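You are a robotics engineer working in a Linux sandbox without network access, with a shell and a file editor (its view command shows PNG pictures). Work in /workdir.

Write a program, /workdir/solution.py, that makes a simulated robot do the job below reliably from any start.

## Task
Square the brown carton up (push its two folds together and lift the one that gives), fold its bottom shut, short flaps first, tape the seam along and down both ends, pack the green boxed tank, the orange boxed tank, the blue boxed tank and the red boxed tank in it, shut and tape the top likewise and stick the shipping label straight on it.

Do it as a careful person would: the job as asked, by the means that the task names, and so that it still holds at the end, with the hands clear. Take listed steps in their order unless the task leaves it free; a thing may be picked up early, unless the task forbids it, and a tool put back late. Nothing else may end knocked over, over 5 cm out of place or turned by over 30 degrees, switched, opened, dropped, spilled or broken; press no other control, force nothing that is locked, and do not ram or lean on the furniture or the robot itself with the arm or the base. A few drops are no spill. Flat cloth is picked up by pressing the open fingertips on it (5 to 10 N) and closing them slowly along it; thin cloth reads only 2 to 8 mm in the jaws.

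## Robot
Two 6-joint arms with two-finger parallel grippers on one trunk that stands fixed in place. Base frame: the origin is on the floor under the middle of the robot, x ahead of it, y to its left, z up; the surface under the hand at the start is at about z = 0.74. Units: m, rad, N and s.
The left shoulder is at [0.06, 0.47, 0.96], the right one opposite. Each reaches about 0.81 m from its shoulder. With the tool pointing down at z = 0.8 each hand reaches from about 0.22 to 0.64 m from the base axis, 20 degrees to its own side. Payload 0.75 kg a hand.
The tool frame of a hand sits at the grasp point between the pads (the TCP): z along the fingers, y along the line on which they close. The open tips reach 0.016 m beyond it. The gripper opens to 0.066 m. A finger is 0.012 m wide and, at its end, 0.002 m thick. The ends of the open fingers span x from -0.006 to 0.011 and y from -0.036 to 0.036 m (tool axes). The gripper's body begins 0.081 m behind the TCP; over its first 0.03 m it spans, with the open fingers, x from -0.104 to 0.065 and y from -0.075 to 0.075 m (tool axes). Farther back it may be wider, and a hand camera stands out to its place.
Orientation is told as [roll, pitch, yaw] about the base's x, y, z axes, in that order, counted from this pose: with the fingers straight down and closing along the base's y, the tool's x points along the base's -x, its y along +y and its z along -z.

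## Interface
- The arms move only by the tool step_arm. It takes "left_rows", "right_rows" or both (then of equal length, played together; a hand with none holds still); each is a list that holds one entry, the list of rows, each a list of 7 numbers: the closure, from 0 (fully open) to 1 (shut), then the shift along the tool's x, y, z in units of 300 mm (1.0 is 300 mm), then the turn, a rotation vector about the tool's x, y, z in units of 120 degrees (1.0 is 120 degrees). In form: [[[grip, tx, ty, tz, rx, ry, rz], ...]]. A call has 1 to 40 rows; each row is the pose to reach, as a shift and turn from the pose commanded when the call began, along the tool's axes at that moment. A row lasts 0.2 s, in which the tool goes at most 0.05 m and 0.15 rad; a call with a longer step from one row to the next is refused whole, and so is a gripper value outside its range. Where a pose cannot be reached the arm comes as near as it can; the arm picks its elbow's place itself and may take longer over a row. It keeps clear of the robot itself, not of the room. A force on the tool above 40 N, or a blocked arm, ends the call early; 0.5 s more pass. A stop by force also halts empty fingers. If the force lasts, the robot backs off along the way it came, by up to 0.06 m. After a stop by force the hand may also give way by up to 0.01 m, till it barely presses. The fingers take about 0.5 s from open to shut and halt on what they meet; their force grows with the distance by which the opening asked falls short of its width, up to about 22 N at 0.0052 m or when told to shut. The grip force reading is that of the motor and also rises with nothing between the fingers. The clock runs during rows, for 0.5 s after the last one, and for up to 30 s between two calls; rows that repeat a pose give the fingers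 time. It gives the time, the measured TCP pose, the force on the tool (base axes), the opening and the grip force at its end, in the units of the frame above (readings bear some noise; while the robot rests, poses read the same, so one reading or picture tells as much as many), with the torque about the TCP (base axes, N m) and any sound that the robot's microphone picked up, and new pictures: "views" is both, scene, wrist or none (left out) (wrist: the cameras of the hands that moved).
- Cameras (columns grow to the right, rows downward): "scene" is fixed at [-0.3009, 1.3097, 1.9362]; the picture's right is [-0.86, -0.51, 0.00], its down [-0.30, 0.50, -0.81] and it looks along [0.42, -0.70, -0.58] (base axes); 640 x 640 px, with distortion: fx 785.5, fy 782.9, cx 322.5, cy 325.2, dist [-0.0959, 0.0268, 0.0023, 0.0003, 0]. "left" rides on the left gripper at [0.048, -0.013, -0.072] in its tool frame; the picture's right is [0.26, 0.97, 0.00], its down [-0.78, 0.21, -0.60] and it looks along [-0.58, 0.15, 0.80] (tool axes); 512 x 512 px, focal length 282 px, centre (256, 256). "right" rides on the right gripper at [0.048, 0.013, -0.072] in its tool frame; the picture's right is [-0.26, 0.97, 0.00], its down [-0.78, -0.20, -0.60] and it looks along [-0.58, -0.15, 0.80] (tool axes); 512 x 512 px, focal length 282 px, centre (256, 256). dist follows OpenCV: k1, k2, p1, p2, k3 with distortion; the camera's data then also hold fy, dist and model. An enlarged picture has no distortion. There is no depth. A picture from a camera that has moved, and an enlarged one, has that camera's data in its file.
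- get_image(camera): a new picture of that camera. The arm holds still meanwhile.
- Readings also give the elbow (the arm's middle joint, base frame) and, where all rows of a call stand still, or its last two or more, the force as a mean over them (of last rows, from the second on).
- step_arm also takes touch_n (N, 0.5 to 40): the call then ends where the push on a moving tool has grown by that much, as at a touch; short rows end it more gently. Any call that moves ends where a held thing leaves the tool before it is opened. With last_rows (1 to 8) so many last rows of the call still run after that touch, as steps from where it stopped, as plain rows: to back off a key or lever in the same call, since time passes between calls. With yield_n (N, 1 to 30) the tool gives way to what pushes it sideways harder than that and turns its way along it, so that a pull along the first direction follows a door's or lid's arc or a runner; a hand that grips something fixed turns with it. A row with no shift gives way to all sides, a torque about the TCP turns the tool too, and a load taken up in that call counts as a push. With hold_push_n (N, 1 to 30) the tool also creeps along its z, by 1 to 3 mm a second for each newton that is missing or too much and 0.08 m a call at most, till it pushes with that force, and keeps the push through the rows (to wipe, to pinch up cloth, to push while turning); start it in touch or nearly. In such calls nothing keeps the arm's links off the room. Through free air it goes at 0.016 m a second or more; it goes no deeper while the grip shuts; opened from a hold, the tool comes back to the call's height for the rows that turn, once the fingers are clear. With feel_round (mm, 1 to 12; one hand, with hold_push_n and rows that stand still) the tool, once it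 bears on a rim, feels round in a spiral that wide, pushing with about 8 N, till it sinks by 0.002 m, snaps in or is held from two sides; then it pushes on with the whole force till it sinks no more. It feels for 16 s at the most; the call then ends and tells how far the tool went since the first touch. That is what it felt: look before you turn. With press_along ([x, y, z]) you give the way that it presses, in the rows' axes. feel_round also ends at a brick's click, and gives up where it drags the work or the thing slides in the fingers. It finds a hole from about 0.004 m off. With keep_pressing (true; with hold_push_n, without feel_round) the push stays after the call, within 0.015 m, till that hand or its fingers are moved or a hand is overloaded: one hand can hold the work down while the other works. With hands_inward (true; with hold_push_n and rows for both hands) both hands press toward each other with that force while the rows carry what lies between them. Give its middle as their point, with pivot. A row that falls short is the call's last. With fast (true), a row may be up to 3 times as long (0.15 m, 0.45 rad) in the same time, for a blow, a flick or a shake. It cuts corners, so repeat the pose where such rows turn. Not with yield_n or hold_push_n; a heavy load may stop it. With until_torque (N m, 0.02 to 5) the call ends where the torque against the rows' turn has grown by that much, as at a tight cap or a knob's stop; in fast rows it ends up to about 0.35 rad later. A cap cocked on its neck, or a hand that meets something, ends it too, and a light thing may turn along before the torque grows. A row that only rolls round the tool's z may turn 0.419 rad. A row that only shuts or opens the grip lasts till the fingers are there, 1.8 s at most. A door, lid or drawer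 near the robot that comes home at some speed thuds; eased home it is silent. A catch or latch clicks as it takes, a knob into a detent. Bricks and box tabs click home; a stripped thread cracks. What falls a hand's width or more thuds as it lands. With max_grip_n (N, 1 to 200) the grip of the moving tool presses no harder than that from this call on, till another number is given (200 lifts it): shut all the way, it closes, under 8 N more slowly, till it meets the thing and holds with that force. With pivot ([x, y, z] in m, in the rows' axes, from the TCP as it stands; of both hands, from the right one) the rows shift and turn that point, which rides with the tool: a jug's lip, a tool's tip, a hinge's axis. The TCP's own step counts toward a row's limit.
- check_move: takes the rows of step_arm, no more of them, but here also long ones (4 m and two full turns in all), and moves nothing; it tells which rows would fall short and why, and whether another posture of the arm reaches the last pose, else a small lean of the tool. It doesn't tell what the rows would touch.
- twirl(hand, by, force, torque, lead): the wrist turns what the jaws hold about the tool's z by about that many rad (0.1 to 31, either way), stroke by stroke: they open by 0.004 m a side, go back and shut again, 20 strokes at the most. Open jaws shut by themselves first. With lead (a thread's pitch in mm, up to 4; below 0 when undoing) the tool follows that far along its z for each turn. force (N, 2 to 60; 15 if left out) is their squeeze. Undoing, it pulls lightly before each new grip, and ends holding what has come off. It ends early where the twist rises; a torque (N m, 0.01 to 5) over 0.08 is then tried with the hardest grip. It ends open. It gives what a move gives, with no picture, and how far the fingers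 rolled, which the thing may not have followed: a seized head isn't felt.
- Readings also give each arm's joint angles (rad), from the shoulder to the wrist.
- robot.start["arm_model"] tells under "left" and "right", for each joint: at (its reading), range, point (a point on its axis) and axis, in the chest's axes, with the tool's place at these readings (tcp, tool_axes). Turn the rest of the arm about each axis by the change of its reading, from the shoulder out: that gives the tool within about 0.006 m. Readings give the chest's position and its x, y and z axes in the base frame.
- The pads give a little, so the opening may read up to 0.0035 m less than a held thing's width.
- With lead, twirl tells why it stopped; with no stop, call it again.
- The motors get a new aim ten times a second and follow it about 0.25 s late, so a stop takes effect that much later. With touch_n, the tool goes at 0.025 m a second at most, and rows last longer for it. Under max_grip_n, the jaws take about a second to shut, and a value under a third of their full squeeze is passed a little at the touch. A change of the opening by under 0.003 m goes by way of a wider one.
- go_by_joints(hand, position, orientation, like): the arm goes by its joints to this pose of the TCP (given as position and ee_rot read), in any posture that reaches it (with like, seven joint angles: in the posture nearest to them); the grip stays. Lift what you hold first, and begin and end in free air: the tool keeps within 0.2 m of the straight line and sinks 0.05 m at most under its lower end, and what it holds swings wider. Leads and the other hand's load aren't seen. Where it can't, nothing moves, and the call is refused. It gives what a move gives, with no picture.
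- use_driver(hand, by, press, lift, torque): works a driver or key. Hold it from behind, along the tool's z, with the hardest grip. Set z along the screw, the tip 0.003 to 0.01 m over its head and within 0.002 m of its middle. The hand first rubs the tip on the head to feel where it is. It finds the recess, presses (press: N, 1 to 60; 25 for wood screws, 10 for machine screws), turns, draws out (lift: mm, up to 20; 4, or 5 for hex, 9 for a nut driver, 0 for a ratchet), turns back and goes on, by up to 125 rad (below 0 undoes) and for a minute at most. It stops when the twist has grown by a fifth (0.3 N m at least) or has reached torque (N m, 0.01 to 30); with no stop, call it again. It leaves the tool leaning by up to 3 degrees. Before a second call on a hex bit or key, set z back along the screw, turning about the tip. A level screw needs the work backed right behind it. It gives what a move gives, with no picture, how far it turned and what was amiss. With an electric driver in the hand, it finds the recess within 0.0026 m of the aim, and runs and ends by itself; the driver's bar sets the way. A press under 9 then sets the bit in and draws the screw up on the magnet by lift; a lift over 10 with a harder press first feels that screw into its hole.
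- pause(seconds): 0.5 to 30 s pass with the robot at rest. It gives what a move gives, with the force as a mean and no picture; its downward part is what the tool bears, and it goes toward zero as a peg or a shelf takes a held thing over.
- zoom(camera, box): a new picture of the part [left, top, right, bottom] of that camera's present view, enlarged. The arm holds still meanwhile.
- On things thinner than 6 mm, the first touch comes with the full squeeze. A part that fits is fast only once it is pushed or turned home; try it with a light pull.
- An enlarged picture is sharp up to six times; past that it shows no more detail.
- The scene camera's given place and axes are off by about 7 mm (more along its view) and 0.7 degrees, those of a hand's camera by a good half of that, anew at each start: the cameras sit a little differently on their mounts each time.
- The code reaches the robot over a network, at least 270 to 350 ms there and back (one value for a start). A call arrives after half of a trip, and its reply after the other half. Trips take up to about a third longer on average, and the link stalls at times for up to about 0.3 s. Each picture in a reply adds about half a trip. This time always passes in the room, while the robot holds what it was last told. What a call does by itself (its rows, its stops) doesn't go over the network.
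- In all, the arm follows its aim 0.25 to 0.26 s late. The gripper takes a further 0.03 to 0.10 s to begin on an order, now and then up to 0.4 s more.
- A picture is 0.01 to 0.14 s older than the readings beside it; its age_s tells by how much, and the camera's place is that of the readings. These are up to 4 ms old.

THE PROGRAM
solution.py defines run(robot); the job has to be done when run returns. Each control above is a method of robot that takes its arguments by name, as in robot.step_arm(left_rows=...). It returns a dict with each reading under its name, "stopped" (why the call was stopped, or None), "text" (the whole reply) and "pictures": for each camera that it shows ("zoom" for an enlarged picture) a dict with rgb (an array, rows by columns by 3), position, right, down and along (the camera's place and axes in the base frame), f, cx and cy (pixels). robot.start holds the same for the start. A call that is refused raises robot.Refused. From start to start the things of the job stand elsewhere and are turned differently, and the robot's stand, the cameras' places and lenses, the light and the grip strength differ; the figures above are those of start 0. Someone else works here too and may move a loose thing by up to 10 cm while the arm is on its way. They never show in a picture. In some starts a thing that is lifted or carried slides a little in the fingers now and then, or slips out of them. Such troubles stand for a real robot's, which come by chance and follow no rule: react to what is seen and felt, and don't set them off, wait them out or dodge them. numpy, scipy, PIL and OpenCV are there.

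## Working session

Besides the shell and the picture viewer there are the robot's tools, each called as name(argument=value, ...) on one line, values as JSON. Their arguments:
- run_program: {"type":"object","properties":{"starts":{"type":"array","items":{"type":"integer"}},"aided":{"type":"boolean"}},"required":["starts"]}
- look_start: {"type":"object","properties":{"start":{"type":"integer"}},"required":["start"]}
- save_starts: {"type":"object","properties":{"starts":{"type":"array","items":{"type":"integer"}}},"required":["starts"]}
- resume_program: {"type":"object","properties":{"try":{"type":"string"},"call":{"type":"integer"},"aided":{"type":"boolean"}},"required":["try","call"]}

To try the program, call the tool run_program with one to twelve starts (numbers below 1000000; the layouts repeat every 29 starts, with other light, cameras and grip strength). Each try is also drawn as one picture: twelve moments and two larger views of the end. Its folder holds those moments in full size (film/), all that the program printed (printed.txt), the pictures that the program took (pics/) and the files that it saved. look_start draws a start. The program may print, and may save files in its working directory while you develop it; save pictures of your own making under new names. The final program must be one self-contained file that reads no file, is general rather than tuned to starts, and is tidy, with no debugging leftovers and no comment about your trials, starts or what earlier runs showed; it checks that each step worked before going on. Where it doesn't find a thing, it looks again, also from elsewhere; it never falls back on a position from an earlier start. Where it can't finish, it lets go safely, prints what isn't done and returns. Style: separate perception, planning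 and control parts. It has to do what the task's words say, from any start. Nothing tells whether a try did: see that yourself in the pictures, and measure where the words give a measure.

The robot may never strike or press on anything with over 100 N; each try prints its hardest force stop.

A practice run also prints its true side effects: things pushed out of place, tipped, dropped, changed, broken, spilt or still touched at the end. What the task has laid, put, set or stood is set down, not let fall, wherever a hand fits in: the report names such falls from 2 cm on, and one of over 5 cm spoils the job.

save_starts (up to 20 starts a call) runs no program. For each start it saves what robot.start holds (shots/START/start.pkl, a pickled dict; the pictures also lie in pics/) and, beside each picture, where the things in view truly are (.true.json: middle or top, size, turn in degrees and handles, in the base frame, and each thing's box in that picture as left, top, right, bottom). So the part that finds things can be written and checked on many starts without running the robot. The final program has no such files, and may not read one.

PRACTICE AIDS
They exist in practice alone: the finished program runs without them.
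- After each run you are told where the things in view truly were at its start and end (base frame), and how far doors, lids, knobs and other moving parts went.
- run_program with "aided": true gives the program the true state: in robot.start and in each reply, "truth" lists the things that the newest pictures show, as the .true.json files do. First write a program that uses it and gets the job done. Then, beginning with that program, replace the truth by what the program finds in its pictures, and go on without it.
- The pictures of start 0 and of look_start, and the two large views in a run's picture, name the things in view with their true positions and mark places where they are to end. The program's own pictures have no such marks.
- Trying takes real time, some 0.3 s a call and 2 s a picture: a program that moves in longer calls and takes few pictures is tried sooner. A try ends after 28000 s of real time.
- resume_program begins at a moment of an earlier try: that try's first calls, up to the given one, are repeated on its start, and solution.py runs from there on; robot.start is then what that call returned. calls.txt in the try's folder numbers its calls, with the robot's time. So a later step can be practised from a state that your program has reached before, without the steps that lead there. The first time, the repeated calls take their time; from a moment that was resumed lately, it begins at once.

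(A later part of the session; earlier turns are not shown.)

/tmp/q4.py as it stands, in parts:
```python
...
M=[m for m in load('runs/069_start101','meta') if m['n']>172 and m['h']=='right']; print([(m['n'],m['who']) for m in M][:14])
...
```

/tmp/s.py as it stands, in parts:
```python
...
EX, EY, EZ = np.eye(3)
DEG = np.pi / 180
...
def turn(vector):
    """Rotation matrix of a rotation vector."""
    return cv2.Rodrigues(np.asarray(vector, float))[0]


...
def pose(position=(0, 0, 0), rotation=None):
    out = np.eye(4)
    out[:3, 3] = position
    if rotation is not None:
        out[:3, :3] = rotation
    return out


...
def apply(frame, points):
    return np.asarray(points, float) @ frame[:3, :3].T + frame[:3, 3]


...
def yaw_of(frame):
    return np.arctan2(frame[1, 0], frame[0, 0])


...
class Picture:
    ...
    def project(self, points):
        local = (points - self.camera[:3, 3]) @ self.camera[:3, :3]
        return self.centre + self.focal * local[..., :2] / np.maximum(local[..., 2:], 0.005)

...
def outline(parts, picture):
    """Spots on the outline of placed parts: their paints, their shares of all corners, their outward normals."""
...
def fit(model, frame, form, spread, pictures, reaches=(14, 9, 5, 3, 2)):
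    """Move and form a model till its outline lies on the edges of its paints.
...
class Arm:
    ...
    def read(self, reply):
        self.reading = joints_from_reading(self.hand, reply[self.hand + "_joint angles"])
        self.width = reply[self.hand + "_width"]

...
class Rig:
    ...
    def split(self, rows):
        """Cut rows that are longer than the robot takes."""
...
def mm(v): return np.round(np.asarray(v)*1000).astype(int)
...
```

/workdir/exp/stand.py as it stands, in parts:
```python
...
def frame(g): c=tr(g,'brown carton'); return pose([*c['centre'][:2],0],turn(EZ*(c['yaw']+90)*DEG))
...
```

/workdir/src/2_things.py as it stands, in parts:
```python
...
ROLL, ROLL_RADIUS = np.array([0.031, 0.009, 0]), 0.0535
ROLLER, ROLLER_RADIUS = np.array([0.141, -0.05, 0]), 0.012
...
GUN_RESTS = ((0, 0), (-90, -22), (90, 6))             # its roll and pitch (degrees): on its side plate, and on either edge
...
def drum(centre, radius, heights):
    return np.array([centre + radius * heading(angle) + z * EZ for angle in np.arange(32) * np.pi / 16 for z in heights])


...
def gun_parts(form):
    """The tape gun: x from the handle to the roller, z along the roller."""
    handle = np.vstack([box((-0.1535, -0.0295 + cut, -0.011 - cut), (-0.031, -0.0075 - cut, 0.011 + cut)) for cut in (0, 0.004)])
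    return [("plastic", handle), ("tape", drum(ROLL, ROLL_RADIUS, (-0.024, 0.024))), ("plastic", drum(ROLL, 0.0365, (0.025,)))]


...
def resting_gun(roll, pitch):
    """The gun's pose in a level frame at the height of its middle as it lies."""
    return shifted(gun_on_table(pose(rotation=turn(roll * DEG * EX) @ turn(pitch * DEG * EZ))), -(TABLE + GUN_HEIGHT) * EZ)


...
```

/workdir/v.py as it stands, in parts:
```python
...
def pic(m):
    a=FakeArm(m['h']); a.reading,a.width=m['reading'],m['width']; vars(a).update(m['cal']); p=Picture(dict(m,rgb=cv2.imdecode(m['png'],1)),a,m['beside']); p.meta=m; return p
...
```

```bash
cd /workdir && cat src/3_perception.py && cat /tmp/q4.py
```

```text
# ======================================================================
# Perception: pictures and the fitting of shapes
# ======================================================================

CARD_COLOUR = np.array([160, 132, 95])
PAINTS = {  # hue and its spread (degrees), range of saturation, range of brightness
    "card": (34, 13, (0.29, 2), (30, 999)),
    "lit card": (34, 13, (0.29, 2), (112, 999)),
    "tape": (32, 11, (0.58, 2), (30, 999)),
    "plastic": (2, 13, (0.4, 2), (45, 999)),
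    "white": (0, 999, (-1, 0.17), (140, 999)),
    "feeder": (0, 999, (-1, 0.3), (20, 125)),
    "dark": (0, 999, (-1, 2), (-99, 88)),
}
TANK_TOPS = {  # hue, its spread, and the least chroma of each tank's lit face, without and with glare
    "green": (102, 30, 17, 12), "orange": (29, 10, 84, 16), "blue": (218, 14, 35, 35), "red": (5, 13, 55, 40)}


def within(value, low, high, softness):
    return np.clip(np.minimum(value - low, high - value) / softness + 0.5, 0, 1)


def sample(image, pixels):
    """Values of an image at an array of pixels; 0 outside it."""
    grid = np.asarray(pixels, np.float32).reshape(len(pixels), -1, 2)
    return cv2.remap(image, grid, None, cv2.INTER_LINEAR).reshape(pixels.shape[:-1] + image.shape[2:])


def colour_gain(images):
    """Factors for red, green and blue that undo a camera's cast, from pictures that show much card."""
    pixels = np.vstack([cv2.resize(image, (128, 128), interpolation=cv2.INTER_AREA) for image in images]).astype(np.float32)
    hue, saturation, value = cv2.split(cv2.cvtColor(pixels, cv2.COLOR_RGB2HSV))
    card = (np.abs(hue - 34) < 16) & (saturation > 0.22) & (value > 60)
    card = cv2.erode(card.astype(np.uint8), np.ones((7, 7))) > 0
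    return CARD_COLOUR / np.median(pixels[card], axis=0) if card.sum() > 300 else np.ones(3)


class Picture:
    """A hand camera's picture; `beside` are the spheres of the other arm, which may be in the way."""

    def __init__(self, data, arm, beside):
        self.arm, self.reading, self.width, self.beside = arm, arm.reading, arm.width, beside
        self.raw, self.focal, self.centre = data["rgb"], data["f"], np.array([data["cx"], data["cy"]]) - 0.5
        self.develop()

    def develop(self):
        """Work the picture up with the arm's present calibration."""
        tool = forward(self.arm.hand, self.reading + self.arm.zero)
        self.camera = tool @ self.arm.mount
        self.rgb = cv2.GaussianBlur((self.raw * self.arm.gain).astype(np.float32), (0, 0), 0.7)
        self.hsv, self.masks = cv2.split(cv2.cvtColor(self.rgb, cv2.COLOR_RGB2HSV)), {}
        robot = np.zeros(self.raw.shape[:2], np.uint8)
        for _, corners in finger_parts(self.width, 0.075):
            cv2.fillConvexPoly(robot, cv2.convexHull(self.project(apply(tool, corners)).astype(np.int32)), 1)
        centres, radii = self.beside
        for pixel, depth, radius in zip(self.project(centres), self.depth(centres), radii):
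            if depth > radius:
                cv2.circle(robot, pixel.astype(int).tolist(), int(1.3 * self.focal * radius / depth), 1, -1)
        grey = (self.hsv[2] < 115) & (self.hsv[1] * self.hsv[2] < 14)
        hidden = cv2.dilate(robot, np.ones((17, 17))) & grey
        self.clear = 1 - cv2.dilate(hidden, np.ones((5, 5))).astype(np.float32)

    def depth(self, points):
        return (points - self.camera[:3, 3]) @ self.camera[:3, 2]

    def project(self, points):
        local = (points - self.camera[:3, 3]) @ self.camera[:3, :3]
        return self.centre + self.focal * local[..., :2] / np.maximum(local[..., 2:], 0.005)

    def paint(self, name):
        """For each pixel, how surely it has this paint."""
        if name in TANK_TOPS and name not in self.masks:
            self.masks[name] = self.lit_faces(*TANK_TOPS[name])
        if name not in self.masks:
            hue, spread, saturation, value = PAINTS[name]
            self.masks[name] = (within(wrap(self.hsv[0] - hue, 360), -spread, spread, 5)
                                * within(self.hsv[1], *saturation, 0.08) * within(self.hsv[2], *value, 20))
        return self.masks[name]

    def lit_faces(self, hue, spread, least, palest):
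        """The most colourful faces of a hue, with their print and their glare filled in."""
        off, value, chroma = np.abs(wrap(self.hsv[0] - hue, 360)), self.hsv[2], self.hsv[1] * self.hsv[2]
        pure = chroma * (off < spread)
        core = cv2.medianBlur(np.uint8(pure > np.maximum(least, 0.68 * cv2.dilate(cv2.blur(pure, (3, 3)), np.ones((91, 91))))), 3)
        brighter = value * cv2.blur(np.float32(core), (151, 151)) > 0.96 * cv2.blur(value * core, (151, 151)) + 0.01
        glare = brighter & (off < max(spread, 18)) & (chroma > palest)
        blobs = cv2.connectedComponents(cv2.medianBlur(core | glare, 3))[1]
        faces = np.bincount(blobs.ravel(), core.ravel()) > 0.04 * np.bincount(blobs.ravel())
        lit = cv2.morphologyEx(core | faces[blobs], cv2.MORPH_CLOSE, np.ones((7, 7)))
        for contour in cv2.findContours(lit, cv2.RETR_EXTERNAL, cv2.CHAIN_APPROX_SIMPLE)[0]:
            cv2.fillConvexPoly(lit, cv2.convexHull(contour), 1)
        return lit.astype(np.float32)

    def edges(self, paint, pixels, normals, reach):
        """Along each outward normal: how far off the paint ends, whether it does, and whether the view is clear."""
        steps = np.arange(-reach - 3, reach + 3.1, 0.5)
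        grid = pixels[:, None] + steps[:, None] * normals[:, None]
        colour, inside, clear = (sample(image, grid) for image in (self.rgb, self.paint(paint), self.clear))
        if paint == "dark":
            clear[:] = 1
        ends = np.clip(inside[:, :-12] - inside[:, 12:], 0, 1) * clear[:, :-12] * clear[:, 12:]
        slope = np.linalg.norm(colour[:, 7:-5] - colour[:, 5:-7], axis=2)
        peak = np.zeros(slope.shape, bool)
        peak[:, 1:-1] = (slope[:, 1:-1] > slope[:, :-2]) & (slope[:, 1:-1] >= slope[:, 2:])
        merit = (peak & (ends > 0.5) & (slope > 3)) * slope ** 0.3 * (1 - 0.4 * np.abs(steps[6:-6]) / reach)
        best, rows = np.clip(merit.argmax(axis=1), 1, None), np.arange(len(pixels))
        before, top, after = (slope[rows, best + k] for k in (-1, 0, 1))
        offsets = steps[6 + best] + 0.25 * (after - before) / np.maximum(2 * top - before - after, 1e-3)
        return offsets, merit.max(axis=1) > 0, clear[:, len(steps) // 2 - 6:len(steps) // 2 + 7].min(axis=1) > 0.9


def outline(parts, picture):
    """Spots on the outline of placed parts: their paints, their shares of all corners, their outward normals."""
    corners = np.vstack([part for _, part in parts])
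    pixels, depths = picture.project(corners), picture.depth(corners)
    spots, hulls, first = [], [], 0
    for paint, part in parts:
        ring = first + cv2.convexHull(pixels[first:first + len(part)].astype(np.float32), returnPoints=False)[:, 0]
        first += len(part)
        sides = pixels[np.roll(ring, -1)] - pixels[ring]
        lengths = np.linalg.norm(sides, axis=1) + 1e-9
        normals = sides[:, ::-1] * (1, -1) / lengths[:, None]
        hulls.append((paint, normals, (normals * pixels[ring]).sum(axis=1)))
        for a, b, length, normal in zip(ring, np.roll(ring, -1), lengths, normals):
            count = min(int(length / 5 + 0.3), 80) * (min(depths[a], depths[b]) > 0.01)
            for share in (np.arange(count) + 0.5) / max(count, 1):
                spots.append((paint, a, b, share * depths[a] / (share * depths[a] + (1 - share) * depths[b]), normal))
    if not spots:
        return np.zeros(0, str), np.zeros((0, len(corners))), np.zeros((0, 2))
    paints, a, b, share, normals = map(np.array, zip(*spots))
    shares = np.eye(len(corners))[a] * (1 - share[:, None]) + np.eye(len(corners))[b] * share[:, None]
    places, keep = picture.project(shares @ corners), np.ones(len(spots), bool)
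    for paint, outward, limits in hulls:
        for step in (0.3, 2, 5):
            keep &= (paints != paint) | (((places + step * normals) @ outward.T - limits).max(axis=1) > 0)
    return paints[keep], shares[keep], normals[keep]


class Sighting:
    """Where a thing was seen and in what form; `support` is the share of its visible outline that was found."""

    def __init__(self, frame, form, support, count, information):
        self.frame, self.form, self.support, self.count, self.information = frame, form, support, count, information
        self.good = support > 0.55 and count > 30


def fit(model, frame, form, spread, pictures, reaches=(14, 9, 5, 3, 2)):
    """Move and form a model till its outline lies on the edges of its paints.

    spread: how unsure the guess is, for shifts and turns in its own frame and then for its form.
    """
    free = np.flatnonzero(spread)
    scale = np.diag(np.asarray(spread, float))[free]

    def state(x):
        change = x @ scale
        return frame @ pose(change[:3], turn(change[3:6])), form + change[6:]

    def placed(x):
        where, shape = state(x)
        return [(paint, apply(where, corners)) for paint, corners in model(shape)]

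    x, prior = np.zeros(len(free)), np.eye(len(free))
    for reach in reaches:
        parts = placed(x)
        corners = np.array([np.vstack([part for _, part in placed(x + 1e-3 * nudge)]) for nudge in np.vstack([0 * x, prior])])
        slopes, offsets, visible = np.zeros((0, len(x))), np.zeros(0), 0
        for picture in pictures:
            paints, shares, normals = outline(parts, picture)
            pixels = picture.project(shares @ corners)
            moves = 1e3 * ((pixels[1:] - pixels[0]) * normals).sum(axis=2).T
            for paint in np.unique(paints):
                own = paints == paint
                offset, found, clear = picture.edges(paint, pixels[0, own], normals[own], reach)
                slopes, offsets = np.vstack([slopes, moves[own][found]]), np.r_[offsets, offset[found]]
                visible += (found | clear).sum()
        step = 0 * x
        for width in reach * np.array([2, 1, 0.5, 0.3, 0.3]):
            weights = 1 / (1 + ((offsets - slopes @ step) / width) ** 2) / (0.5 + reach / 4) ** 2
            information = slopes.T * weights @ slopes
            step = np.linalg.solve(information + prior, slopes.T @ (weights * offsets) - x)
        x = x + step
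    count = int((np.abs(offsets - slopes @ step) < 1.8).sum())
    back = np.linalg.pinv(scale)
    return Sighting(*state(x), count / max(visible, 1), count, back @ information @ back.T)


def probes(parts, paint):
    """Points on the parts of a paint, and a ring of points round their top."""
    own = [corners[::1 + 2 * (len(corners) // 24)] for name, corners in parts if name == paint]
    inside = [part.mean(axis=0) + share * (part - part.mean(axis=0)) for part in own for share in (0.45, 0.85)]
    low, high = np.vstack(own).min(axis=0), np.vstack(own).max(axis=0)
    ring = [(low + share * (high - low)) * along + beyond * (1 - along - EZ) + high * EZ
            for share in (0.1, 0.5, 0.9) for along in (EX, EY) for beyond in (low - 0.01, high + 0.01)]
    return np.unique(np.vstack(inside).round(3), axis=0)[::1 + len(own) // 4], np.array(ring)


def search(parts, near, radius, swing, pictures):
    """Level frames, shifted and turned from `near` by so much at most, in which the parts best cover their paints."""
    steps, yaws = np.arange(-radius, radius + 1e-6, 0.01), yaw_of(near) + np.linspace(-swing, swing, 15)
    places = near[:3, 3] + np.array(np.meshgrid(steps, steps, [0])).reshape(3, -1).T
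    merits = np.zeros((len(yaws), len(places)))
    for paint in {name for name, _ in parts}:
        for picture in pictures:
            mask = cv2.blur(cv2.morphologyEx(picture.paint(paint), cv2.MORPH_CLOSE, np.ones((7, 7))), (7, 7))
            evidence = (mask - 0.4) * picture.clear
            for points, weight in zip(probes(parts, paint), (1, -0.6)):
                for merit, yaw in zip(merits, yaws):
                    merit += weight * sample(evidence, picture.project(places[:, None] + points @ turn(yaw * EZ).T)).mean(axis=1)
    while merits.max() > -np.inf:
        turned, placed = np.unravel_index(merits.argmax(), merits.shape)
        yield pose(places[placed], turn(yaws[turned] * EZ))
        merits[max(turned - 1, 0):turned + 2, np.linalg.norm(places - places[placed], axis=1) < 0.025] = -np.inf


def locate(model, near, pictures, form=(), unsure=(), radius=0.13, swing=0.6, context=None):
    """The best sighting of a level thing round where it is expected; `context` is a fuller model to search with."""
    form, spread = np.array(form, float), np.r_[0.01, 0.01, 0, 0, 0, 0.1, unsure]
    best = fit(model, near, form, spread, pictures)
    starts = search((context or model)(form), near, radius, swing, pictures)
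    for _ in range(8):
        if best.support > 0.75 and best.good:
            break
        best = max(best, fit(model, next(starts), form, spread, pictures), key=lambda seen: seen.count * seen.support)
    return best


def table_edge(pictures):
    """How far ahead of the robot the table begins."""
    xs = np.arange(0.2, 0.45, 0.005)
    points = np.stack(np.meshgrid(xs, np.linspace(-0.4, 0.3, 30), [TABLE], indexing="ij"), axis=-1)[:, :, 0]
    balance = sum(sample(np.sign(picture.hsv[2] - 110) * picture.clear * (1 - picture.paint("card")), picture.project(points)).sum(axis=1)
                  for picture in pictures)
    return xs[np.cumsum(balance).argmin()]


def shows_inside(paint, carton, pictures):
    """Whether a tank's paint is seen on the floor of the open carton."""
    floor = apply(carton, np.array([(x, y, 0) for x in np.linspace(-0.06, 0.06, 13) for y in np.linspace(-0.11, 0.11, 23)]))
    return any(sample(picture.paint(paint), picture.project(floor)).mean() > 0.06 for picture in pictures)


def untaped_spots(top, pictures):
    """How many spots along the seam and down its ends look no more colourful than the card beside them."""
    spots = [((0, y, 0), EZ) for y in np.linspace(-0.11, 0.11, 12)]
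    spots += [((0, side * OUTSIDE[1], z), side * EY) for side in (-1, 1) for z in (-0.014, -0.026, -0.038)]
    count = 0
    for place, normal in spots:
        points, contrasts = apply(top, place + np.outer([-0.011, 0.011, -0.05, 0.05], EX)), []
        for picture in pictures:
            pixels = picture.project(points)
            if unit(picture.camera[:3, 3] - points[0]) @ top[:3, :3] @ normal > 0.3 and sample(picture.clear, pixels).min() > 0.9:
                contrasts.append(sample(picture.hsv[1], pixels) @ (0.5, 0.5, -0.5, -0.5))
        count += max(contrasts, default=1) < 0.08
    return count


# ======================================================================
# Perception: calibration of the arms and their cameras
# ======================================================================

def whitener(information, noise):
    """The matrix that scales the error of a sighting, to which so much noise is added, to unit size."""
    covariance = np.linalg.inv(information + 1e-2 * np.eye(6)) + np.diag(np.repeat(noise, 3) ** 2)
    return np.linalg.inv(np.linalg.cholesky(covariance))


def seen_from_camera(parts, pictures, spread, reaches):
    """Fit placed parts as a rigid whole; the sighting's frame is their motion in the camera's axes."""
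    camera = pictures[0].camera
    local = [(paint, apply(inverse(camera), corners)) for paint, corners in parts]
    seen = fit(lambda form: local, camera, np.zeros(0), np.repeat(spread, 3), pictures, reaches)
    seen.frame = inverse(camera) @ seen.frame
    return seen


def calibrate(arms, pictures, things, rounds):
    """Find the joints' zeros and the cameras' mounts from pictures of the fingers and of things on the table.

    things: (parts, guessed frame) by name. Returns the things' frames, and how many sightings agree for each arm.
    """
    spread = np.r_[np.tile(np.repeat([0.015, 0.035, 0.004, 0.005], 3), 2), np.tile([0.05, 0.05, 0.001, 0.2], len(things))]
    x = np.r_[np.ravel([[arms[hand].zero, offset_of(inverse(CAMERA_MOUNT[hand]) @ arms[hand].mount)] for hand in HANDS]),
              np.zeros(4 * len(things))] / spread

    def unpack(x):
        x = x * spread
        own = {hand: (part[:6], CAMERA_MOUNT[hand] @ pose(part[6:9], turn(part[9:])))
               for hand, part in zip(HANDS, x[:24].reshape(2, 12))}
        return own, {name: frame @ pose(part[:3], turn(part[3] * EZ))
                     for (name, (_, frame)), part in zip(things.items(), x[24:].reshape(-1, 4))}

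    def errors(x, notes):
        own, frames = unpack(x)
        tools = {picture: forward(picture.arm.hand, picture.reading + own[picture.arm.hand][0]) for picture in pictures}
        out = []
        for picture, name, guess, seen, scale in notes:
            camera = tools[picture] @ own[picture.arm.hand][1]
            out.append(scale @ (offset_of(inverse(camera) @ frames.get(name, tools[picture]) @ guess) - seen))
        return np.reshape(out, (-1, 6))

    for widest in rounds:
        notes, frames, reaches = [], unpack(x)[1], [reach for reach in (40, 28, 18, 10, 6, 3, 2) if reach <= widest]
        for picture in pictures:
            targets = [(name, parts, frames[name], (widest * 4e-4, widest * 1e-3), 10) for name, (parts, _) in things.items()]
            targets.append((None, finger_parts(picture.width, 0.04), picture.camera @ inverse(picture.arm.mount), (0.005, 0.006), 100))
            for name, parts, frame, unsure, overlap in targets:
                seen = seen_from_camera([(paint, apply(frame, corners)) for paint, corners in parts], [picture], unsure, reaches)
                if seen.support > 0.7 and seen.count > 25:
                    notes.append((picture, name, inverse(frame) @ picture.camera, offset_of(seen.frame),
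                                  whitener(seen.information / overlap, (0.0007, 0.002))))
        x = least_squares(lambda x: np.r_[errors(x, notes).ravel(), x], x, loss="soft_l1", f_scale=2, max_nfev=10).x
        own, frames = unpack(x)
        for hand, arm in arms.items():
            arm.recalibrate(*own[hand])
        for picture in pictures:
            picture.develop()
    agreeing = [note[0].arm.hand for note, error in zip(notes, errors(x, notes)) if note[1] and np.linalg.norm(error) < 4]
    return frames, {hand: agreeing.count(hand) for hand in HANDS}
import sys,time; sys.path.insert(0,'/workdir'); 
from v import *
M=[m for m in load('runs/069_start101','meta') if m['n']>172 and m['h']=='right']; print([(m['n'],m['who']) for m in M][:14])
print([named(m['truth'],'red tape gun') for m in M if named(m['truth'],'red tape gun')][0])
ims=[]
for ms in (M[-3:-1],M[-5:-3],[M[-3],M[-1]],M[-3:-2]):
    P=[pic(m) for m in ms]; t=time.time()
    S=[(locate(fallen_gun_parts(rest), pose((.52,-.27,.769), turn(yaw * DEG * EZ)), P, radius=0.22, swing=1), rest) for rest in GUN_RESTS for yaw in (0, 120, -120)]
    S.sort(key=lambda s:-s[0].count*s[0].support)
    print([m['n'] for m in ms],round(time.time()-t),*[f"{r} {s.support:.2f}/{s.count} {mm(s.frame[:2,3])} {yaw_of(s.frame)/DEG:.0f}" for s,r in S[:4]],sep=' | ')
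    s,r=S[0]; im=np.ascontiguousarray(P[-1].raw[:,:,::-1]); parts=[(a,apply(s.frame,c)) for a,c in fallen_gun_parts(r)(())]
    _,sh,_=outline(parts,P[-1])
    for p in P[-1].project(sh@np.vstack([c for _,c in parts])): cv2.circle(im,tuple(int(x) for x in p),1,(0,255,0),-1)
    ims.append(cv2.resize(im,(380,380)))
cv2.imwrite('/tmp/m.png',np.hstack(ims))
```

```bash
cd /workdir && cat src/6_control.py && cat sim/mc.py
```

```text
# ======================================================================
# Control: the arms
# ======================================================================

STIFFNESS = np.array([62, 240, 210, 78, 37, 12.0])               # N m / rad
SAG_STIFFNESS = np.array([43, 380, 330, 60, 150, 30])            # the same, against the arm's own weight
FRICTION_PLAY = np.array([0.003, 0.011, 0.009, 0.001, 0.0, 0.003])  # rad by which friction holds a joint back
TORQUE_NOISE = np.array([0.25, 2.5, 1.8, 0.1, 0.06, 0.04])       # N m that friction may hide
LINK_MASSES = ((1, 0.79, (0.02, 0, 0.2)), (2, 0.73, (0, 0, 0.186)), (5, 0.72, (-0.008, 0, 0.1)))
PAD_GIVE = 0.0005                                                # m / N by which a held tool gives in the jaws
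JAW_GIVE = 0.0009                                                # m by which a held tool may lever the jaws open
FRICTION_LAG = 0.01                                              # m by which friction holds a tool back at most
STRAY = np.array([0.008, 0.012, 0.025])                          # m by which a stroke is corrected at most
ROW_TIME, ROW_SHIFT, ROW_TURN, ROW_JOINT, CALL_ROWS = 0.2, 0.0495, 0.148, 0.3, 40


class Trouble(Exception):
    """A step can't be done."""


def joint_torques(frames, point, force, last=5):
    """Joint torques caused by a force at a point of link `last`."""
    torques = np.zeros(6)
    for j in range(last + 1):
        torques[j] = np.cross(point - frames[j][:3, 3], force) @ (frames[j][:3, :3] @ JOINT_AXIS[j])
    return torques


class Arm:
    """One arm: what it reads, where it truly is, and what to command to get it somewhere."""

    def __init__(self, hand, reply):
        self.hand = hand
        self.zero = np.zeros(6)             # true minus read joint angles
        self.mount = CAMERA_MOUNT[hand]
        self.gain = np.ones(3)              # undoes the colour cast of its camera
        self.play = FRICTION_PLAY.copy()
        self.side = np.zeros(6)             # the way each joint moved last
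        self.trim = np.zeros(6)             # learnt correction of the command
        self.push = np.zeros(3)             # force that the tool is to exert
        self.opening = FULL_OPENING
        self.carry(None)
        self.read(reply)
        self.aim = self.q.copy()
        self.command = forward(hand, self.reading)
        self.unsure = True                  # the commanded pose is only an estimate

    def read(self, reply):
        self.reading = joints_from_reading(self.hand, reply[self.hand + "_joint angles"])
        self.width = reply[self.hand + "_width"]

    def recalibrate(self, zero, mount):
        self.aim, self.zero, self.mount = self.aim + zero - self.zero, zero, mount

    def carry(self, name, grip=np.eye(4)):
        """Note what the hand holds; `grip` is the tool's pose in that thing's frame."""
        spheres, mass, centre, point = LOADS[name]
        self.held, self.grip = name, grip
        self.load, self.point = (mass, apply(inverse(grip), centre)), apply(inverse(grip), point)
        self.cargo = np.c_[apply(inverse(grip), spheres[:, :3]), spheres[:, 3]]

    @property
    def q(self):
        return self.reading + self.zero

    @property
    def tool(self):
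        return forward(self.hand, self.q)

    @property
    def goal(self):
        return forward(self.hand, self.aim)

    @property
    def tip(self):
        return apply(self.tool, TIP)

    @property
    def has_lost_load(self):
        return self.load[0] > 0 and self.width < 0.012

    def spheres(self, qs, laden=True):
        return arm_spheres(self.hand, qs, np.vstack([hand_spheres(self.hand, self.width), *[self.cargo] * laden]))

    def lead(self, q, push):
        """By how much the commanded angles have to lead for the joints to bear the weights and a push."""
        frames = link_frames(self.hand, q)
        own = sum(joint_torques(frames, apply(frames[link], centre), -9.81 * mass * EZ, link)
                  for link, mass, centre in LINK_MASSES)
        outer = joint_torques(frames, apply(frames[-1], self.load[1]), 9.81 * self.load[0] * EZ)
        outer += joint_torques(frames, apply(frames[-1], self.point), push)
        return outer / STIFFNESS - own / SAG_STIFFNESS

    def command_for(self, q, side, push):
        return forward(self.hand, q - self.zero + self.lead(q, push) + side * self.play + self.trim)

    def pressing(self, directions):
        """The force (N) that the joints' give shows along the z axis of `directions`, and the give there (m / N).

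        Little force is expected along the x axis.
        """
        frames = link_frames(self.hand, self.q)
        given = nearest_posture(self.hand, self.command, self.reading)[0] - self.reading - self.lead(self.q, 0 * EZ)
        levers = np.array([joint_torques(frames, apply(frames[-1], self.point), way) for way in directions.T])
        weighed = levers / TORQUE_NOISE ** 2
        if abs(self.reading[4]) < 0.12:     # the two rolls of a nearly straight wrist can't be told apart
            weighed[:, [3, 5]] = 0
        force = np.linalg.solve(weighed @ levers.T + np.diag([1, 0.01, 0.01]), weighed @ (given * STIFFNESS))
        return force[2], levers[2] ** 2 @ (1 / STIFFNESS)

    def rows_for(self, tools, push):
        """(joint aim, friction side, command) for each wanted tool pose."""
        q, side, rows = self.aim, self.side, []
        for tool in tools:
            after, spare = nearest_posture(self.hand, tool, q)
            if spare < -0.004 or joint_room(after) < 0:
                raise Trouble(f"the {self.hand} hand can't reach where it has to go")
            side = np.clip(side + (after - q) / 0.002, -1, 1)
            q = after
            rows.append((q, side, self.command_for(q, side, push)))
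        return rows

    def encode(self, commands):
        """The robot's rows for a list of commanded poses."""
        closure = float(1 - self.opening / FULL_OPENING)
        return [[closure, *(offset_of(inverse(self.command) @ command) / np.repeat([0.3, 120 * DEG], 3)).tolist()] for command in commands]

    def arrive(self, aim, side, command):
        """Note a reached row; with the wrist nearly straight the robot may have chosen its other posture."""
        self.aim, self.side, self.command = nearest_posture(self.hand, forward(self.hand, aim), self.q)[0], side, command

    def cut_short(self, why):
        """Take over the commanded pose that the robot has set after a call that ended early."""
        self.command = self.command_for(self.q, np.zeros(6), self.push / 2) if "left the tool" in why else forward(self.hand, self.reading)
        self.aim, self.unsure = self.q, True


class Rig:
    """Both arms and the cameras."""

    def __init__(self, robot):
        self.robot = robot
        self.arms = {hand: Arm(hand, robot.start) for hand in HANDS}

    def __getitem__(self, hand):
        return self.arms[hand]

    def take(self, reply):
        for arm in self.arms.values():
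            arm.read(reply)
        return reply

    def wait(self, seconds):
        self.take(self.robot.pause(seconds=seconds))

    def beside(self, hand, laden=True):
        """The spheres that cover the other arm."""
        other = self[OTHER[hand]]
        centres, radii = other.spheres([other.q], laden)
        return centres[0], radii

    def picture(self, hand):
        return Picture(self.robot.get_image(camera=hand)["pictures"][hand], self[hand], self.beside(hand, laden=False))

    def set_jaws(self, **openings):
        if any(self[hand].opening != width for hand, width in openings.items()):
            self.move({}, opening=openings)

    def jump(self, hand, tool, like=None):
        """Go by the joints; afterwards the commanded pose is known exactly."""
        arm = self[hand]
        q = postures(hand, tool)[0][0] if like is None else nearest_posture(hand, tool, like)[0]
        arm.trim, arm.push = np.zeros(6), np.zeros(3)
        side = np.clip(arm.side + (q - arm.aim) / 0.002, -1, 1)
        command = arm.command_for(q, side, arm.push)
        self.take(self.robot.go_by_joints(hand=hand, position=command[:3, 3].tolist(),
                                          orientation=rotation_to_reading(command[:3, :3]),
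                                          like=joints_to_reading(hand, q)))
        arm.aim, arm.side, arm.command, arm.unsure = q, side, command, False

    def sync(self, *hands):
        """In free air, make sure of the commanded poses."""
        for arm in map(self.arms.get, hands):
            if arm.unsure:
                self.jump(arm.hand, arm.goal, like=arm.aim)

    def travel(self, hand, tool, blocks, **options):
        """Take a hand to a pose round the blocks and the other arm; where it is cramped, it first backs out."""
        self.sync(hand)
        arm, beside = self[hand], self.beside(hand)
        (end, _), spare = postures(hand, tool)
        for back in (0, 0.05, 0.11):
            corners = plan_travel(backed_off(hand, arm.aim, back), backed_off(hand, end, back),
                                  lambda qs: gaps_to(*arm.spheres(qs), blocks, beside))
            if corners is not None and spare > -0.004:
                break
        else:
            raise Trouble(f"there is no free way for the {hand} hand")
        arm.trim, options = np.zeros(6), {"speed": 0.24, "spin": 0.72, "push": {hand: 0 * EZ}, **options}
        self.move({hand: joint_path(hand, [arm.aim, *corners, end])}, **options)

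    def move(self, paths, speed=0.2, spin=0.65, opening=None, push=None, rest=0, **options):
        """Lead the hands through their lists of tool poses, in step."""
        paths = {hand: [path] if isinstance(path, np.ndarray) else list(path) for hand, path in paths.items()}
        for hand, width in (opening or {}).items():
            self[hand].opening = width
            paths.setdefault(hand, [self[hand].goal] * max(map(len, paths.values()), default=1))
        tools = sample_paths({hand: [self[hand].goal] + path for hand, path in paths.items()}, speed, spin)
        rows = {}
        for hand, path in tools.items():
            arm = self[hand]
            wanted = np.asarray((push or {}).get(hand, arm.push), float)
            rows[hand] = arm.rows_for(path, wanted)
            rows[hand] += rows[hand][-1:] * rest
            arm.push = wanted
        self.play(rows, options)

    def split(self, rows):
        """Cut rows that are longer than the robot takes."""
        out = {hand: [] for hand in rows}
        last = {hand: (self[hand].aim, None, self[hand].command) for hand in rows}
        for step in zip(*rows.values()):
            step = dict(zip(rows, step))
            gaps = np.array([(*apart(last[hand][2], row[2]), np.abs(row[0] - last[hand][0]).max()) for hand, row in step.items()])
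            parts = int((gaps / [ROW_SHIFT, ROW_TURN, ROW_JOINT]).max()) + 1
            for hand, (q, side, command) in step.items():
                before, _, commanded = last[hand]
                out[hand] += [(before + share * (q - before), side, blend(commanded, command, share))
                              for share in np.linspace(0, 1, parts + 1)[1:]]
            last = step
        return out

    def play(self, rows, options):
        """Send rows, call by call; they go on after a stop for a slip if the hands still have their loads."""
        while any(rows.values()):
            rows = self.split(rows)
            part = {hand: all_rows[:CALL_ROWS] for hand, all_rows in rows.items()}
            arguments = {hand + "_rows": [self[hand].encode([row[2] for row in some])] for hand, some in part.items()}
            reply = self.take(self.robot.step_arm(**arguments, **options))
            stopped, done = reply["stopped"], CALL_ROWS
            for hand, some in part.items():
                if stopped or "out of reach" in reply["text"]:
                    self[hand].cut_short(stopped or "")
                else:
                    self[hand].arrive(*some[-1])
            if "out of reach" in reply["text"]:
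                raise Trouble("a hand can't reach where it has to go")
            if any(arm.has_lost_load for arm in self.arms.values()):
                raise Trouble("a hand has lost what it held")
            if stopped and "left the tool" in stopped:
                done = int(re.search(r"row (\d+)|$", stopped).group(1) or CALL_ROWS)
            elif stopped:
                raise Trouble(stopped)
            rows = {hand: all_rows[done:] or all_rows[-1:] * bool(stopped) for hand, all_rows in rows.items()}

    def push(self, forces, rest=2):
        self.move({hand: self[hand].goal for hand in forces}, push=forces, rest=rest)

    def shift(self, offsets, **options):
        self.move({hand: shifted(self[hand].goal, offset) for hand, offset in offsets.items()}, **options)

    def squeeze(self, force, rows, rise=0.0):
        """Let the robot itself press both hands toward each other, while the left one's aim rises."""
        arguments = {}
        for hand, arm in self.arms.items():
            commands = [shifted(arm.command, (hand == "left") * share * rise * EZ) for share in np.linspace(0, 1, rows)]
            arguments[hand + "_rows"] = [arm.encode(commands)]
            arm.command, arm.unsure = commands[-1], True
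        stopped = self.take(self.robot.step_arm(**arguments, hold_push_n=force, hands_inward=True))["stopped"]
        if stopped:
            for arm in self.arms.values():
                arm.cut_short(stopped)
            raise Trouble(stopped)

    def stroke(self, hand, tools, directions, force, run_out=()):
        """Lead the working point over a surface, pressing along the z axis of `directions`, and on over its edge.

        A stretch at whose end it pressed too little or had strayed is gone over again.
        A tool that levers the jaws open presses as hard as it can.
        """
        arm, offset, width = self[hand], np.zeros(3), self[hand].width

        def go(path):
            self.move({hand: [shifted(tool, directions @ offset) for tool in path]}, speed=0.04, push={hand: force * directions[:, 2]})

        for stretch in zip(tools[:1] + tools, tools):
            for attempt in range(5):
                go(stretch if attempt else stretch[1:])
                felt, give = arm.pressing(directions)
                miss = (apply(stretch[1], arm.point) - apply(arm.tool, arm.point)) @ directions
                felt, levered = max(felt, force + (miss[2] - FRICTION_LAG) / give), (arm.width - width) / JAW_GIVE
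                deeper = min((force - felt) * (give + PAD_GIVE), 0.008 * max(1 - levered, 0) if levered > 0.6 else np.inf)
                offset = np.clip(offset + 0.6 * np.r_[miss[:2], deeper], -STRAY, STRAY)
                bears, strayed = felt > 0.4 * force + 1.6 or levered > 0.6, np.abs(miss[:2]).max() > 0.008
                if bears and (attempt > 1 or not strayed):
                    break
        if run_out:
            go(run_out)

    def settle(self, *hands, within=0.0015, tries=3):
        """In free air, bring the hands onto their goals by the readings."""
        for _ in range(tries):
            off = [hand for hand in hands if apart(self[hand].tool, self[hand].goal)[0] > within]
            if not off:
                return
            for arm in map(self.arms.get, off):
                short = arm.aim - arm.q
                arm.trim = arm.trim + 0.55 * short
                arm.side = np.where(np.abs(short) > 0.003, np.sign(short), arm.side)
            self.move({hand: self[hand].goal for hand in off})


def sample_paths(paths, speed, spin):
    """One pose a row for each hand, at an even pace along paths with equally many corners."""
    times = [0.0]
    for k in range(1, len(next(iter(paths.values())))):
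        gaps = np.array([apart(path[k - 1], path[k]) for path in paths.values()])
        times.append(times[-1] + (gaps / [speed, spin]).max() + 1e-6)
    count = int(np.ceil(times[-1] / ROW_TIME))
    places = np.interp(np.linspace(0, times[-1], count + 1)[1:], times, np.arange(len(times)))
    legs = np.minimum(places.astype(int), len(times) - 2)
    return {hand: [blend(path[k], path[k + 1], place - k) for k, place in zip(legs, places)]
            for hand, path in paths.items()}
#!/usr/bin/env python3
"""mc.py FIRST LAST [wide]: kinematic Monte Carlo over layouts; prints troubles and tight spots"""
import sys,os,json,time,traceback,pickle; os.environ['OMP_NUM_THREADS']=os.environ['OPENBLAS_NUM_THREADS']='1'
import glob
for f in sorted(glob.glob('/workdir/src/[1-7]_*.py')): exec(compile(open(f).read(),os.path.basename(f),'exec'))
LAY={k:v for k,v in json.load(open('/workdir/sim/layouts.json')).items() if int(k)<29}; WIDE='wide' in sys.argv
def flat(x,y,yaw,z): return pose((x,y,z),turn(EZ*yaw*DEG))
def pts(name,F): return np.vstack([apply(F,np.array([(x,y,(lo[2]+hi[2])/2) for x in np.linspace(lo[0],hi[0],9) for y in np.linspace(lo[1],hi[1],9)])) for lo,hi in EXT[name]])
EXT=dict(EXTENTS,carton=[((-.13,-.288,0),(.13,.128,.01))])
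def clash(name,F,W):
    for o,G in W.items():
        if o==name: continue
        for a,A,b,B in((name,F,o,G),(o,G,name,F)):
            p=apply(inverse(B),pts(a,A))[:,:2]
            if any(((p>np.array(lo[:2])-.008)&(p<np.array(hi[:2])+.008)).all(axis=1).any() for lo,hi in EXT[b]): return True
def sample(rng):
    U=rng.uniform; rx,ry=rng.choice([0,.05,.1],p=[.45,.35,.2]),rng.choice([0,-.05,-.1,-.15],p=[.4,.2,.2,.2])
    if WIDE: rx,ry=U(-.02,.12),U(-.17,.05)
    while True:
        W={'carton':flat(rx+U(.345,.45),ry+U(.03,.095),U(-15,20),TABLE)}; L=LAY[rng.choice(list(LAY))]
        draws={'gun':lambda:flat(rx+U(.42,.57),ry+U(-.335,-.26),U(-8,14),TABLE+GUN_HEIGHT),'label':lambda:flat(rx+U(.46,.67),ry+U(-.485,-.38),U(-16,10),TABLE+LABEL_HEIGHT)}
        draws.update({p:(lambda v=v:flat(v[0][0]-L['room'][0]+rx+U(-.025,.025),v[0][1]-L['room'][1]+ry+U(-.025,.025),U(-180,180),TABLE+TANK[2]/2)) for p,v in L['tanks'].items()})
        for n,d in draws.items():
            for _ in range(30):
                F=d()
                if not clash(n,F,W): W[n]=F; break
        if len(W)==7: return (rx,ry),W
def where(tb=None):
    fr=[f for f in (traceback.extract_tb(tb) if tb else traceback.extract_stack()) if f.filename.startswith('7_') and f.name not in('recovering','<listcomp>')]
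    return ' '.join(f'{f.name}:{f.lineno}' for f in fr)
class Robot:
    class Refused(Exception): pass
    start={'left_joint angles':[0.482,-0.176,0,1.721,0,1.618,0.48],'right_joint angles':[1.121,0.822,0,0.281,0.002,2.061,1.114],'left_width':.066,'right_width':.066}
def play(s,rows,options):
    f=sys._getframe()
    while not f.f_code.co_filename.startswith('7_') or f.f_code.co_name in('go','lead','roll','sinks'): f=f.f_back
    w=f'{f.f_code.co_name}:{f.f_lineno}'
    for h,R in rows.items():
        a=s[h]; a.aim,a.side,a.command=R[-1]; a.reading=a.aim; a.width=a.opening or (.022 if 'gun' in w or a.held=='gun' else .05 if 'tank' in w or a.held in TANK_PAINTS else 0)
        if 'travel' not in w:
            Q=np.array([r[0] for r in R]); room=np.minimum(Q-JOINT_LOW,JOINT_HIGH-Q).min(axis=0)/DEG; room[2]=min(1000*min(postures(h,r[2])[1] for r in R),(JOINT_HIGH[2]-Q[:,2].max())/DEG)
            for j in range(6):
                if room[j]<(5 if j==2 else 3): TIGHT[w,h[0],j+1]=min(room[j],TIGHT.get((w,h[0],j+1),99))
Rig.play=play; Rig.wait=Rig.squeeze=Rig.picture=lambda *a:None; Rig.sync=lambda *a:None
Arm.pressing=lambda s,d:(np.linalg.norm(s.push)-rng.normal(.5,.4),.001)
folds_held=lambda *a:True; untaped_spots=lambda *a:0; shows_inside=lambda *a:False
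def jitter(r,a): v=rng.uniform(-1,1,2); return pose((*(r*v/max(1,np.linalg.norm(v))),0),turn(EZ*rng.uniform(-a,a)*DEG))
def fit(model,frame,*a,**k): return Sighting(frame@(pose(rng.normal(0,.001,3),turn(rng.normal(0,[.01,.03,.004]))) if model is held_gun_parts else jitter(.004,5)),(),1,100,None)
def locate(model,near,pictures,form=(),**k):
    if not pictures: return Sighting(near,np.array(form),0,0,None)
    if model is carton_parts:
        if LAST and near is LAST[0]: return Sighting(near,np.array(form,float),1,100,None)
        LAST[:]=[near@(jitter(.0125,5.2) if rng.random()<.8 else jitter(.03,10))]; return Sighting(LAST[0],np.array(form,float),1,100,None)
    return Sighting(near@(jitter(.0125,5.2) if model is carton_parts else jitter(.014,4) if model is lying_parts else jitter(.003,1)),np.array(form,float),1,100,None)
@contextmanager
def recovering(b):
    try: yield
    except Trouble as t: OUT.append(f'SETBACK {t} {where(t.__traceback__)}'); let_go(b)
for seed in range(int(sys.argv[1]),int(sys.argv[2])):
    rng=np.random.default_rng(seed); room,W=sample(rng); OUT=[]; LAST=[]; TIGHT={}; t0=time.time()
    b=Bench(Robot()); b.park('right','left'); b.edge=.245+room[0]+rng.uniform(-.005,.01); b.obstacles={}
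    for n,F in W.items(): b.note_parts("carton",F,flat_parts(())) if n=='carton' else b.note(n,F)
    try:
        for _,step in STEPS[1:]: step(b)
        b.park(*HANDS)
    except Exception as e: OUT.append(f'FAIL {e!r} {where(e.__traceback__)}')
    pickle.dump((seed,room,W,OUT,TIGHT,time.time()-t0),open(f'/tmp/mc/{seed}.pkl','wb'))
```

```bash
cd /workdir && cat > /tmp/q5.py <<'E'
exec(open('/tmp/q4.py').read().split('ims=[]')[0])
band = np.vstack([drum(ROLLER, ROLLER_RADIUS, (-0.024, 0.024)), drum(ROLL - ROLL_RADIUS * EY, 0, (-0.024, 0.024))[:2]])
def model(kind,rest):
    P=gun_parts(())
    if kind==1: P=P+[("tape",band)]
    if kind==2: P=P[:2]+[("tape",band)]
    if kind==3: P=P[:2]
    parts=[(a,apply(resting_gun(*rest),c)) for a,c in P]; return lambda f:parts
ims=[]
for ms in (M[-3:-1],M[-5:-3],[M[-3],M[-1]],M[-3:-2]):
    P=[pic(m) for m in ms]
    print([f"{s.support:.2f}/{s.count} {mm(s.frame[:2,3])} {yaw_of(s.frame)/DEG:.0f}" for k in range(4) for s in [fit(model(k,GUN_RESTS[1]),pose((.667,-.314,.769),turn(137*DEG*EZ)),np.zeros(0),[.01,.01,0,0,0,.1],P)]])
    s=fit(model(1,GUN_RESTS[1]),pose((.667,-.314,.769),turn(137*DEG*EZ)),np.zeros(0),[.01,.01,0,0,0,.1],P)
    im=np.ascontiguousarray(P[-1].raw[:,:,::-1]); parts=[(a,apply(s.frame,c)) for a,c in model(1,GUN_RESTS[1])(())]
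    _,sh,_=outline(parts,P[-1]); px=P[-1].project(sh@np.vstack([c for _,c in parts]))
    c=np.clip(px.mean(axis=0).astype(int),100,412); im=cv2.resize(im[c[1]-100:c[1]+100,c[0]-100:c[0]+100],(400,400))
    for p in px: cv2.circle(im,tuple(int(x) for x in (p-c+100.5)*2),1,(0,255,0),-1)
    ims.append(im)
cv2.imwrite('/tmp/m.png',np.hstack(ims))
E
python3 /tmp/q5.py
```

```text
[(180, 'find:69'), (191, 'find:69'), (194, 'find:69'), (196, 'find:69'), (198, 'find:69'), (200, 'find:69'), (202, 'find:69'), (204, 'find:69'), (211, 'find:69'), (214, 'find:69'), (216, 'find:69'), (218, 'find:69'), (220, 'find:69'), (222, 'find:69')]
{'name': 'red tape gun', 'centre': [0.67, -0.315, 0.789], 'size': [0.307, 0.125, 0.058], 'yaw': 139.0, 'tilt': 90, 'foot_top_z': [0.676, 0.903], 'handles': [[0.741, -0.377, 0.772]]}
['0.50/103 667,-315 137', '0.43/94 666,-314 137', '0.33/57 662,-315 142', '0.32/50 666,-315 139']
['0.49/125 665,-314 137', '0.42/117 665,-314 138', '0.30/65 665,-315 138', '0.35/69 665,-314 138']
['0.60/158 667,-315 138', '0.51/152 667,-316 138', '0.39/93 665,-319 141', '0.52/107 666,-316 139']
['0.51/46 667,-315 137', '0.43/42 667,-315 138', '0.45/34 665,-321 142', '0.37/25 664,-314 139']
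```

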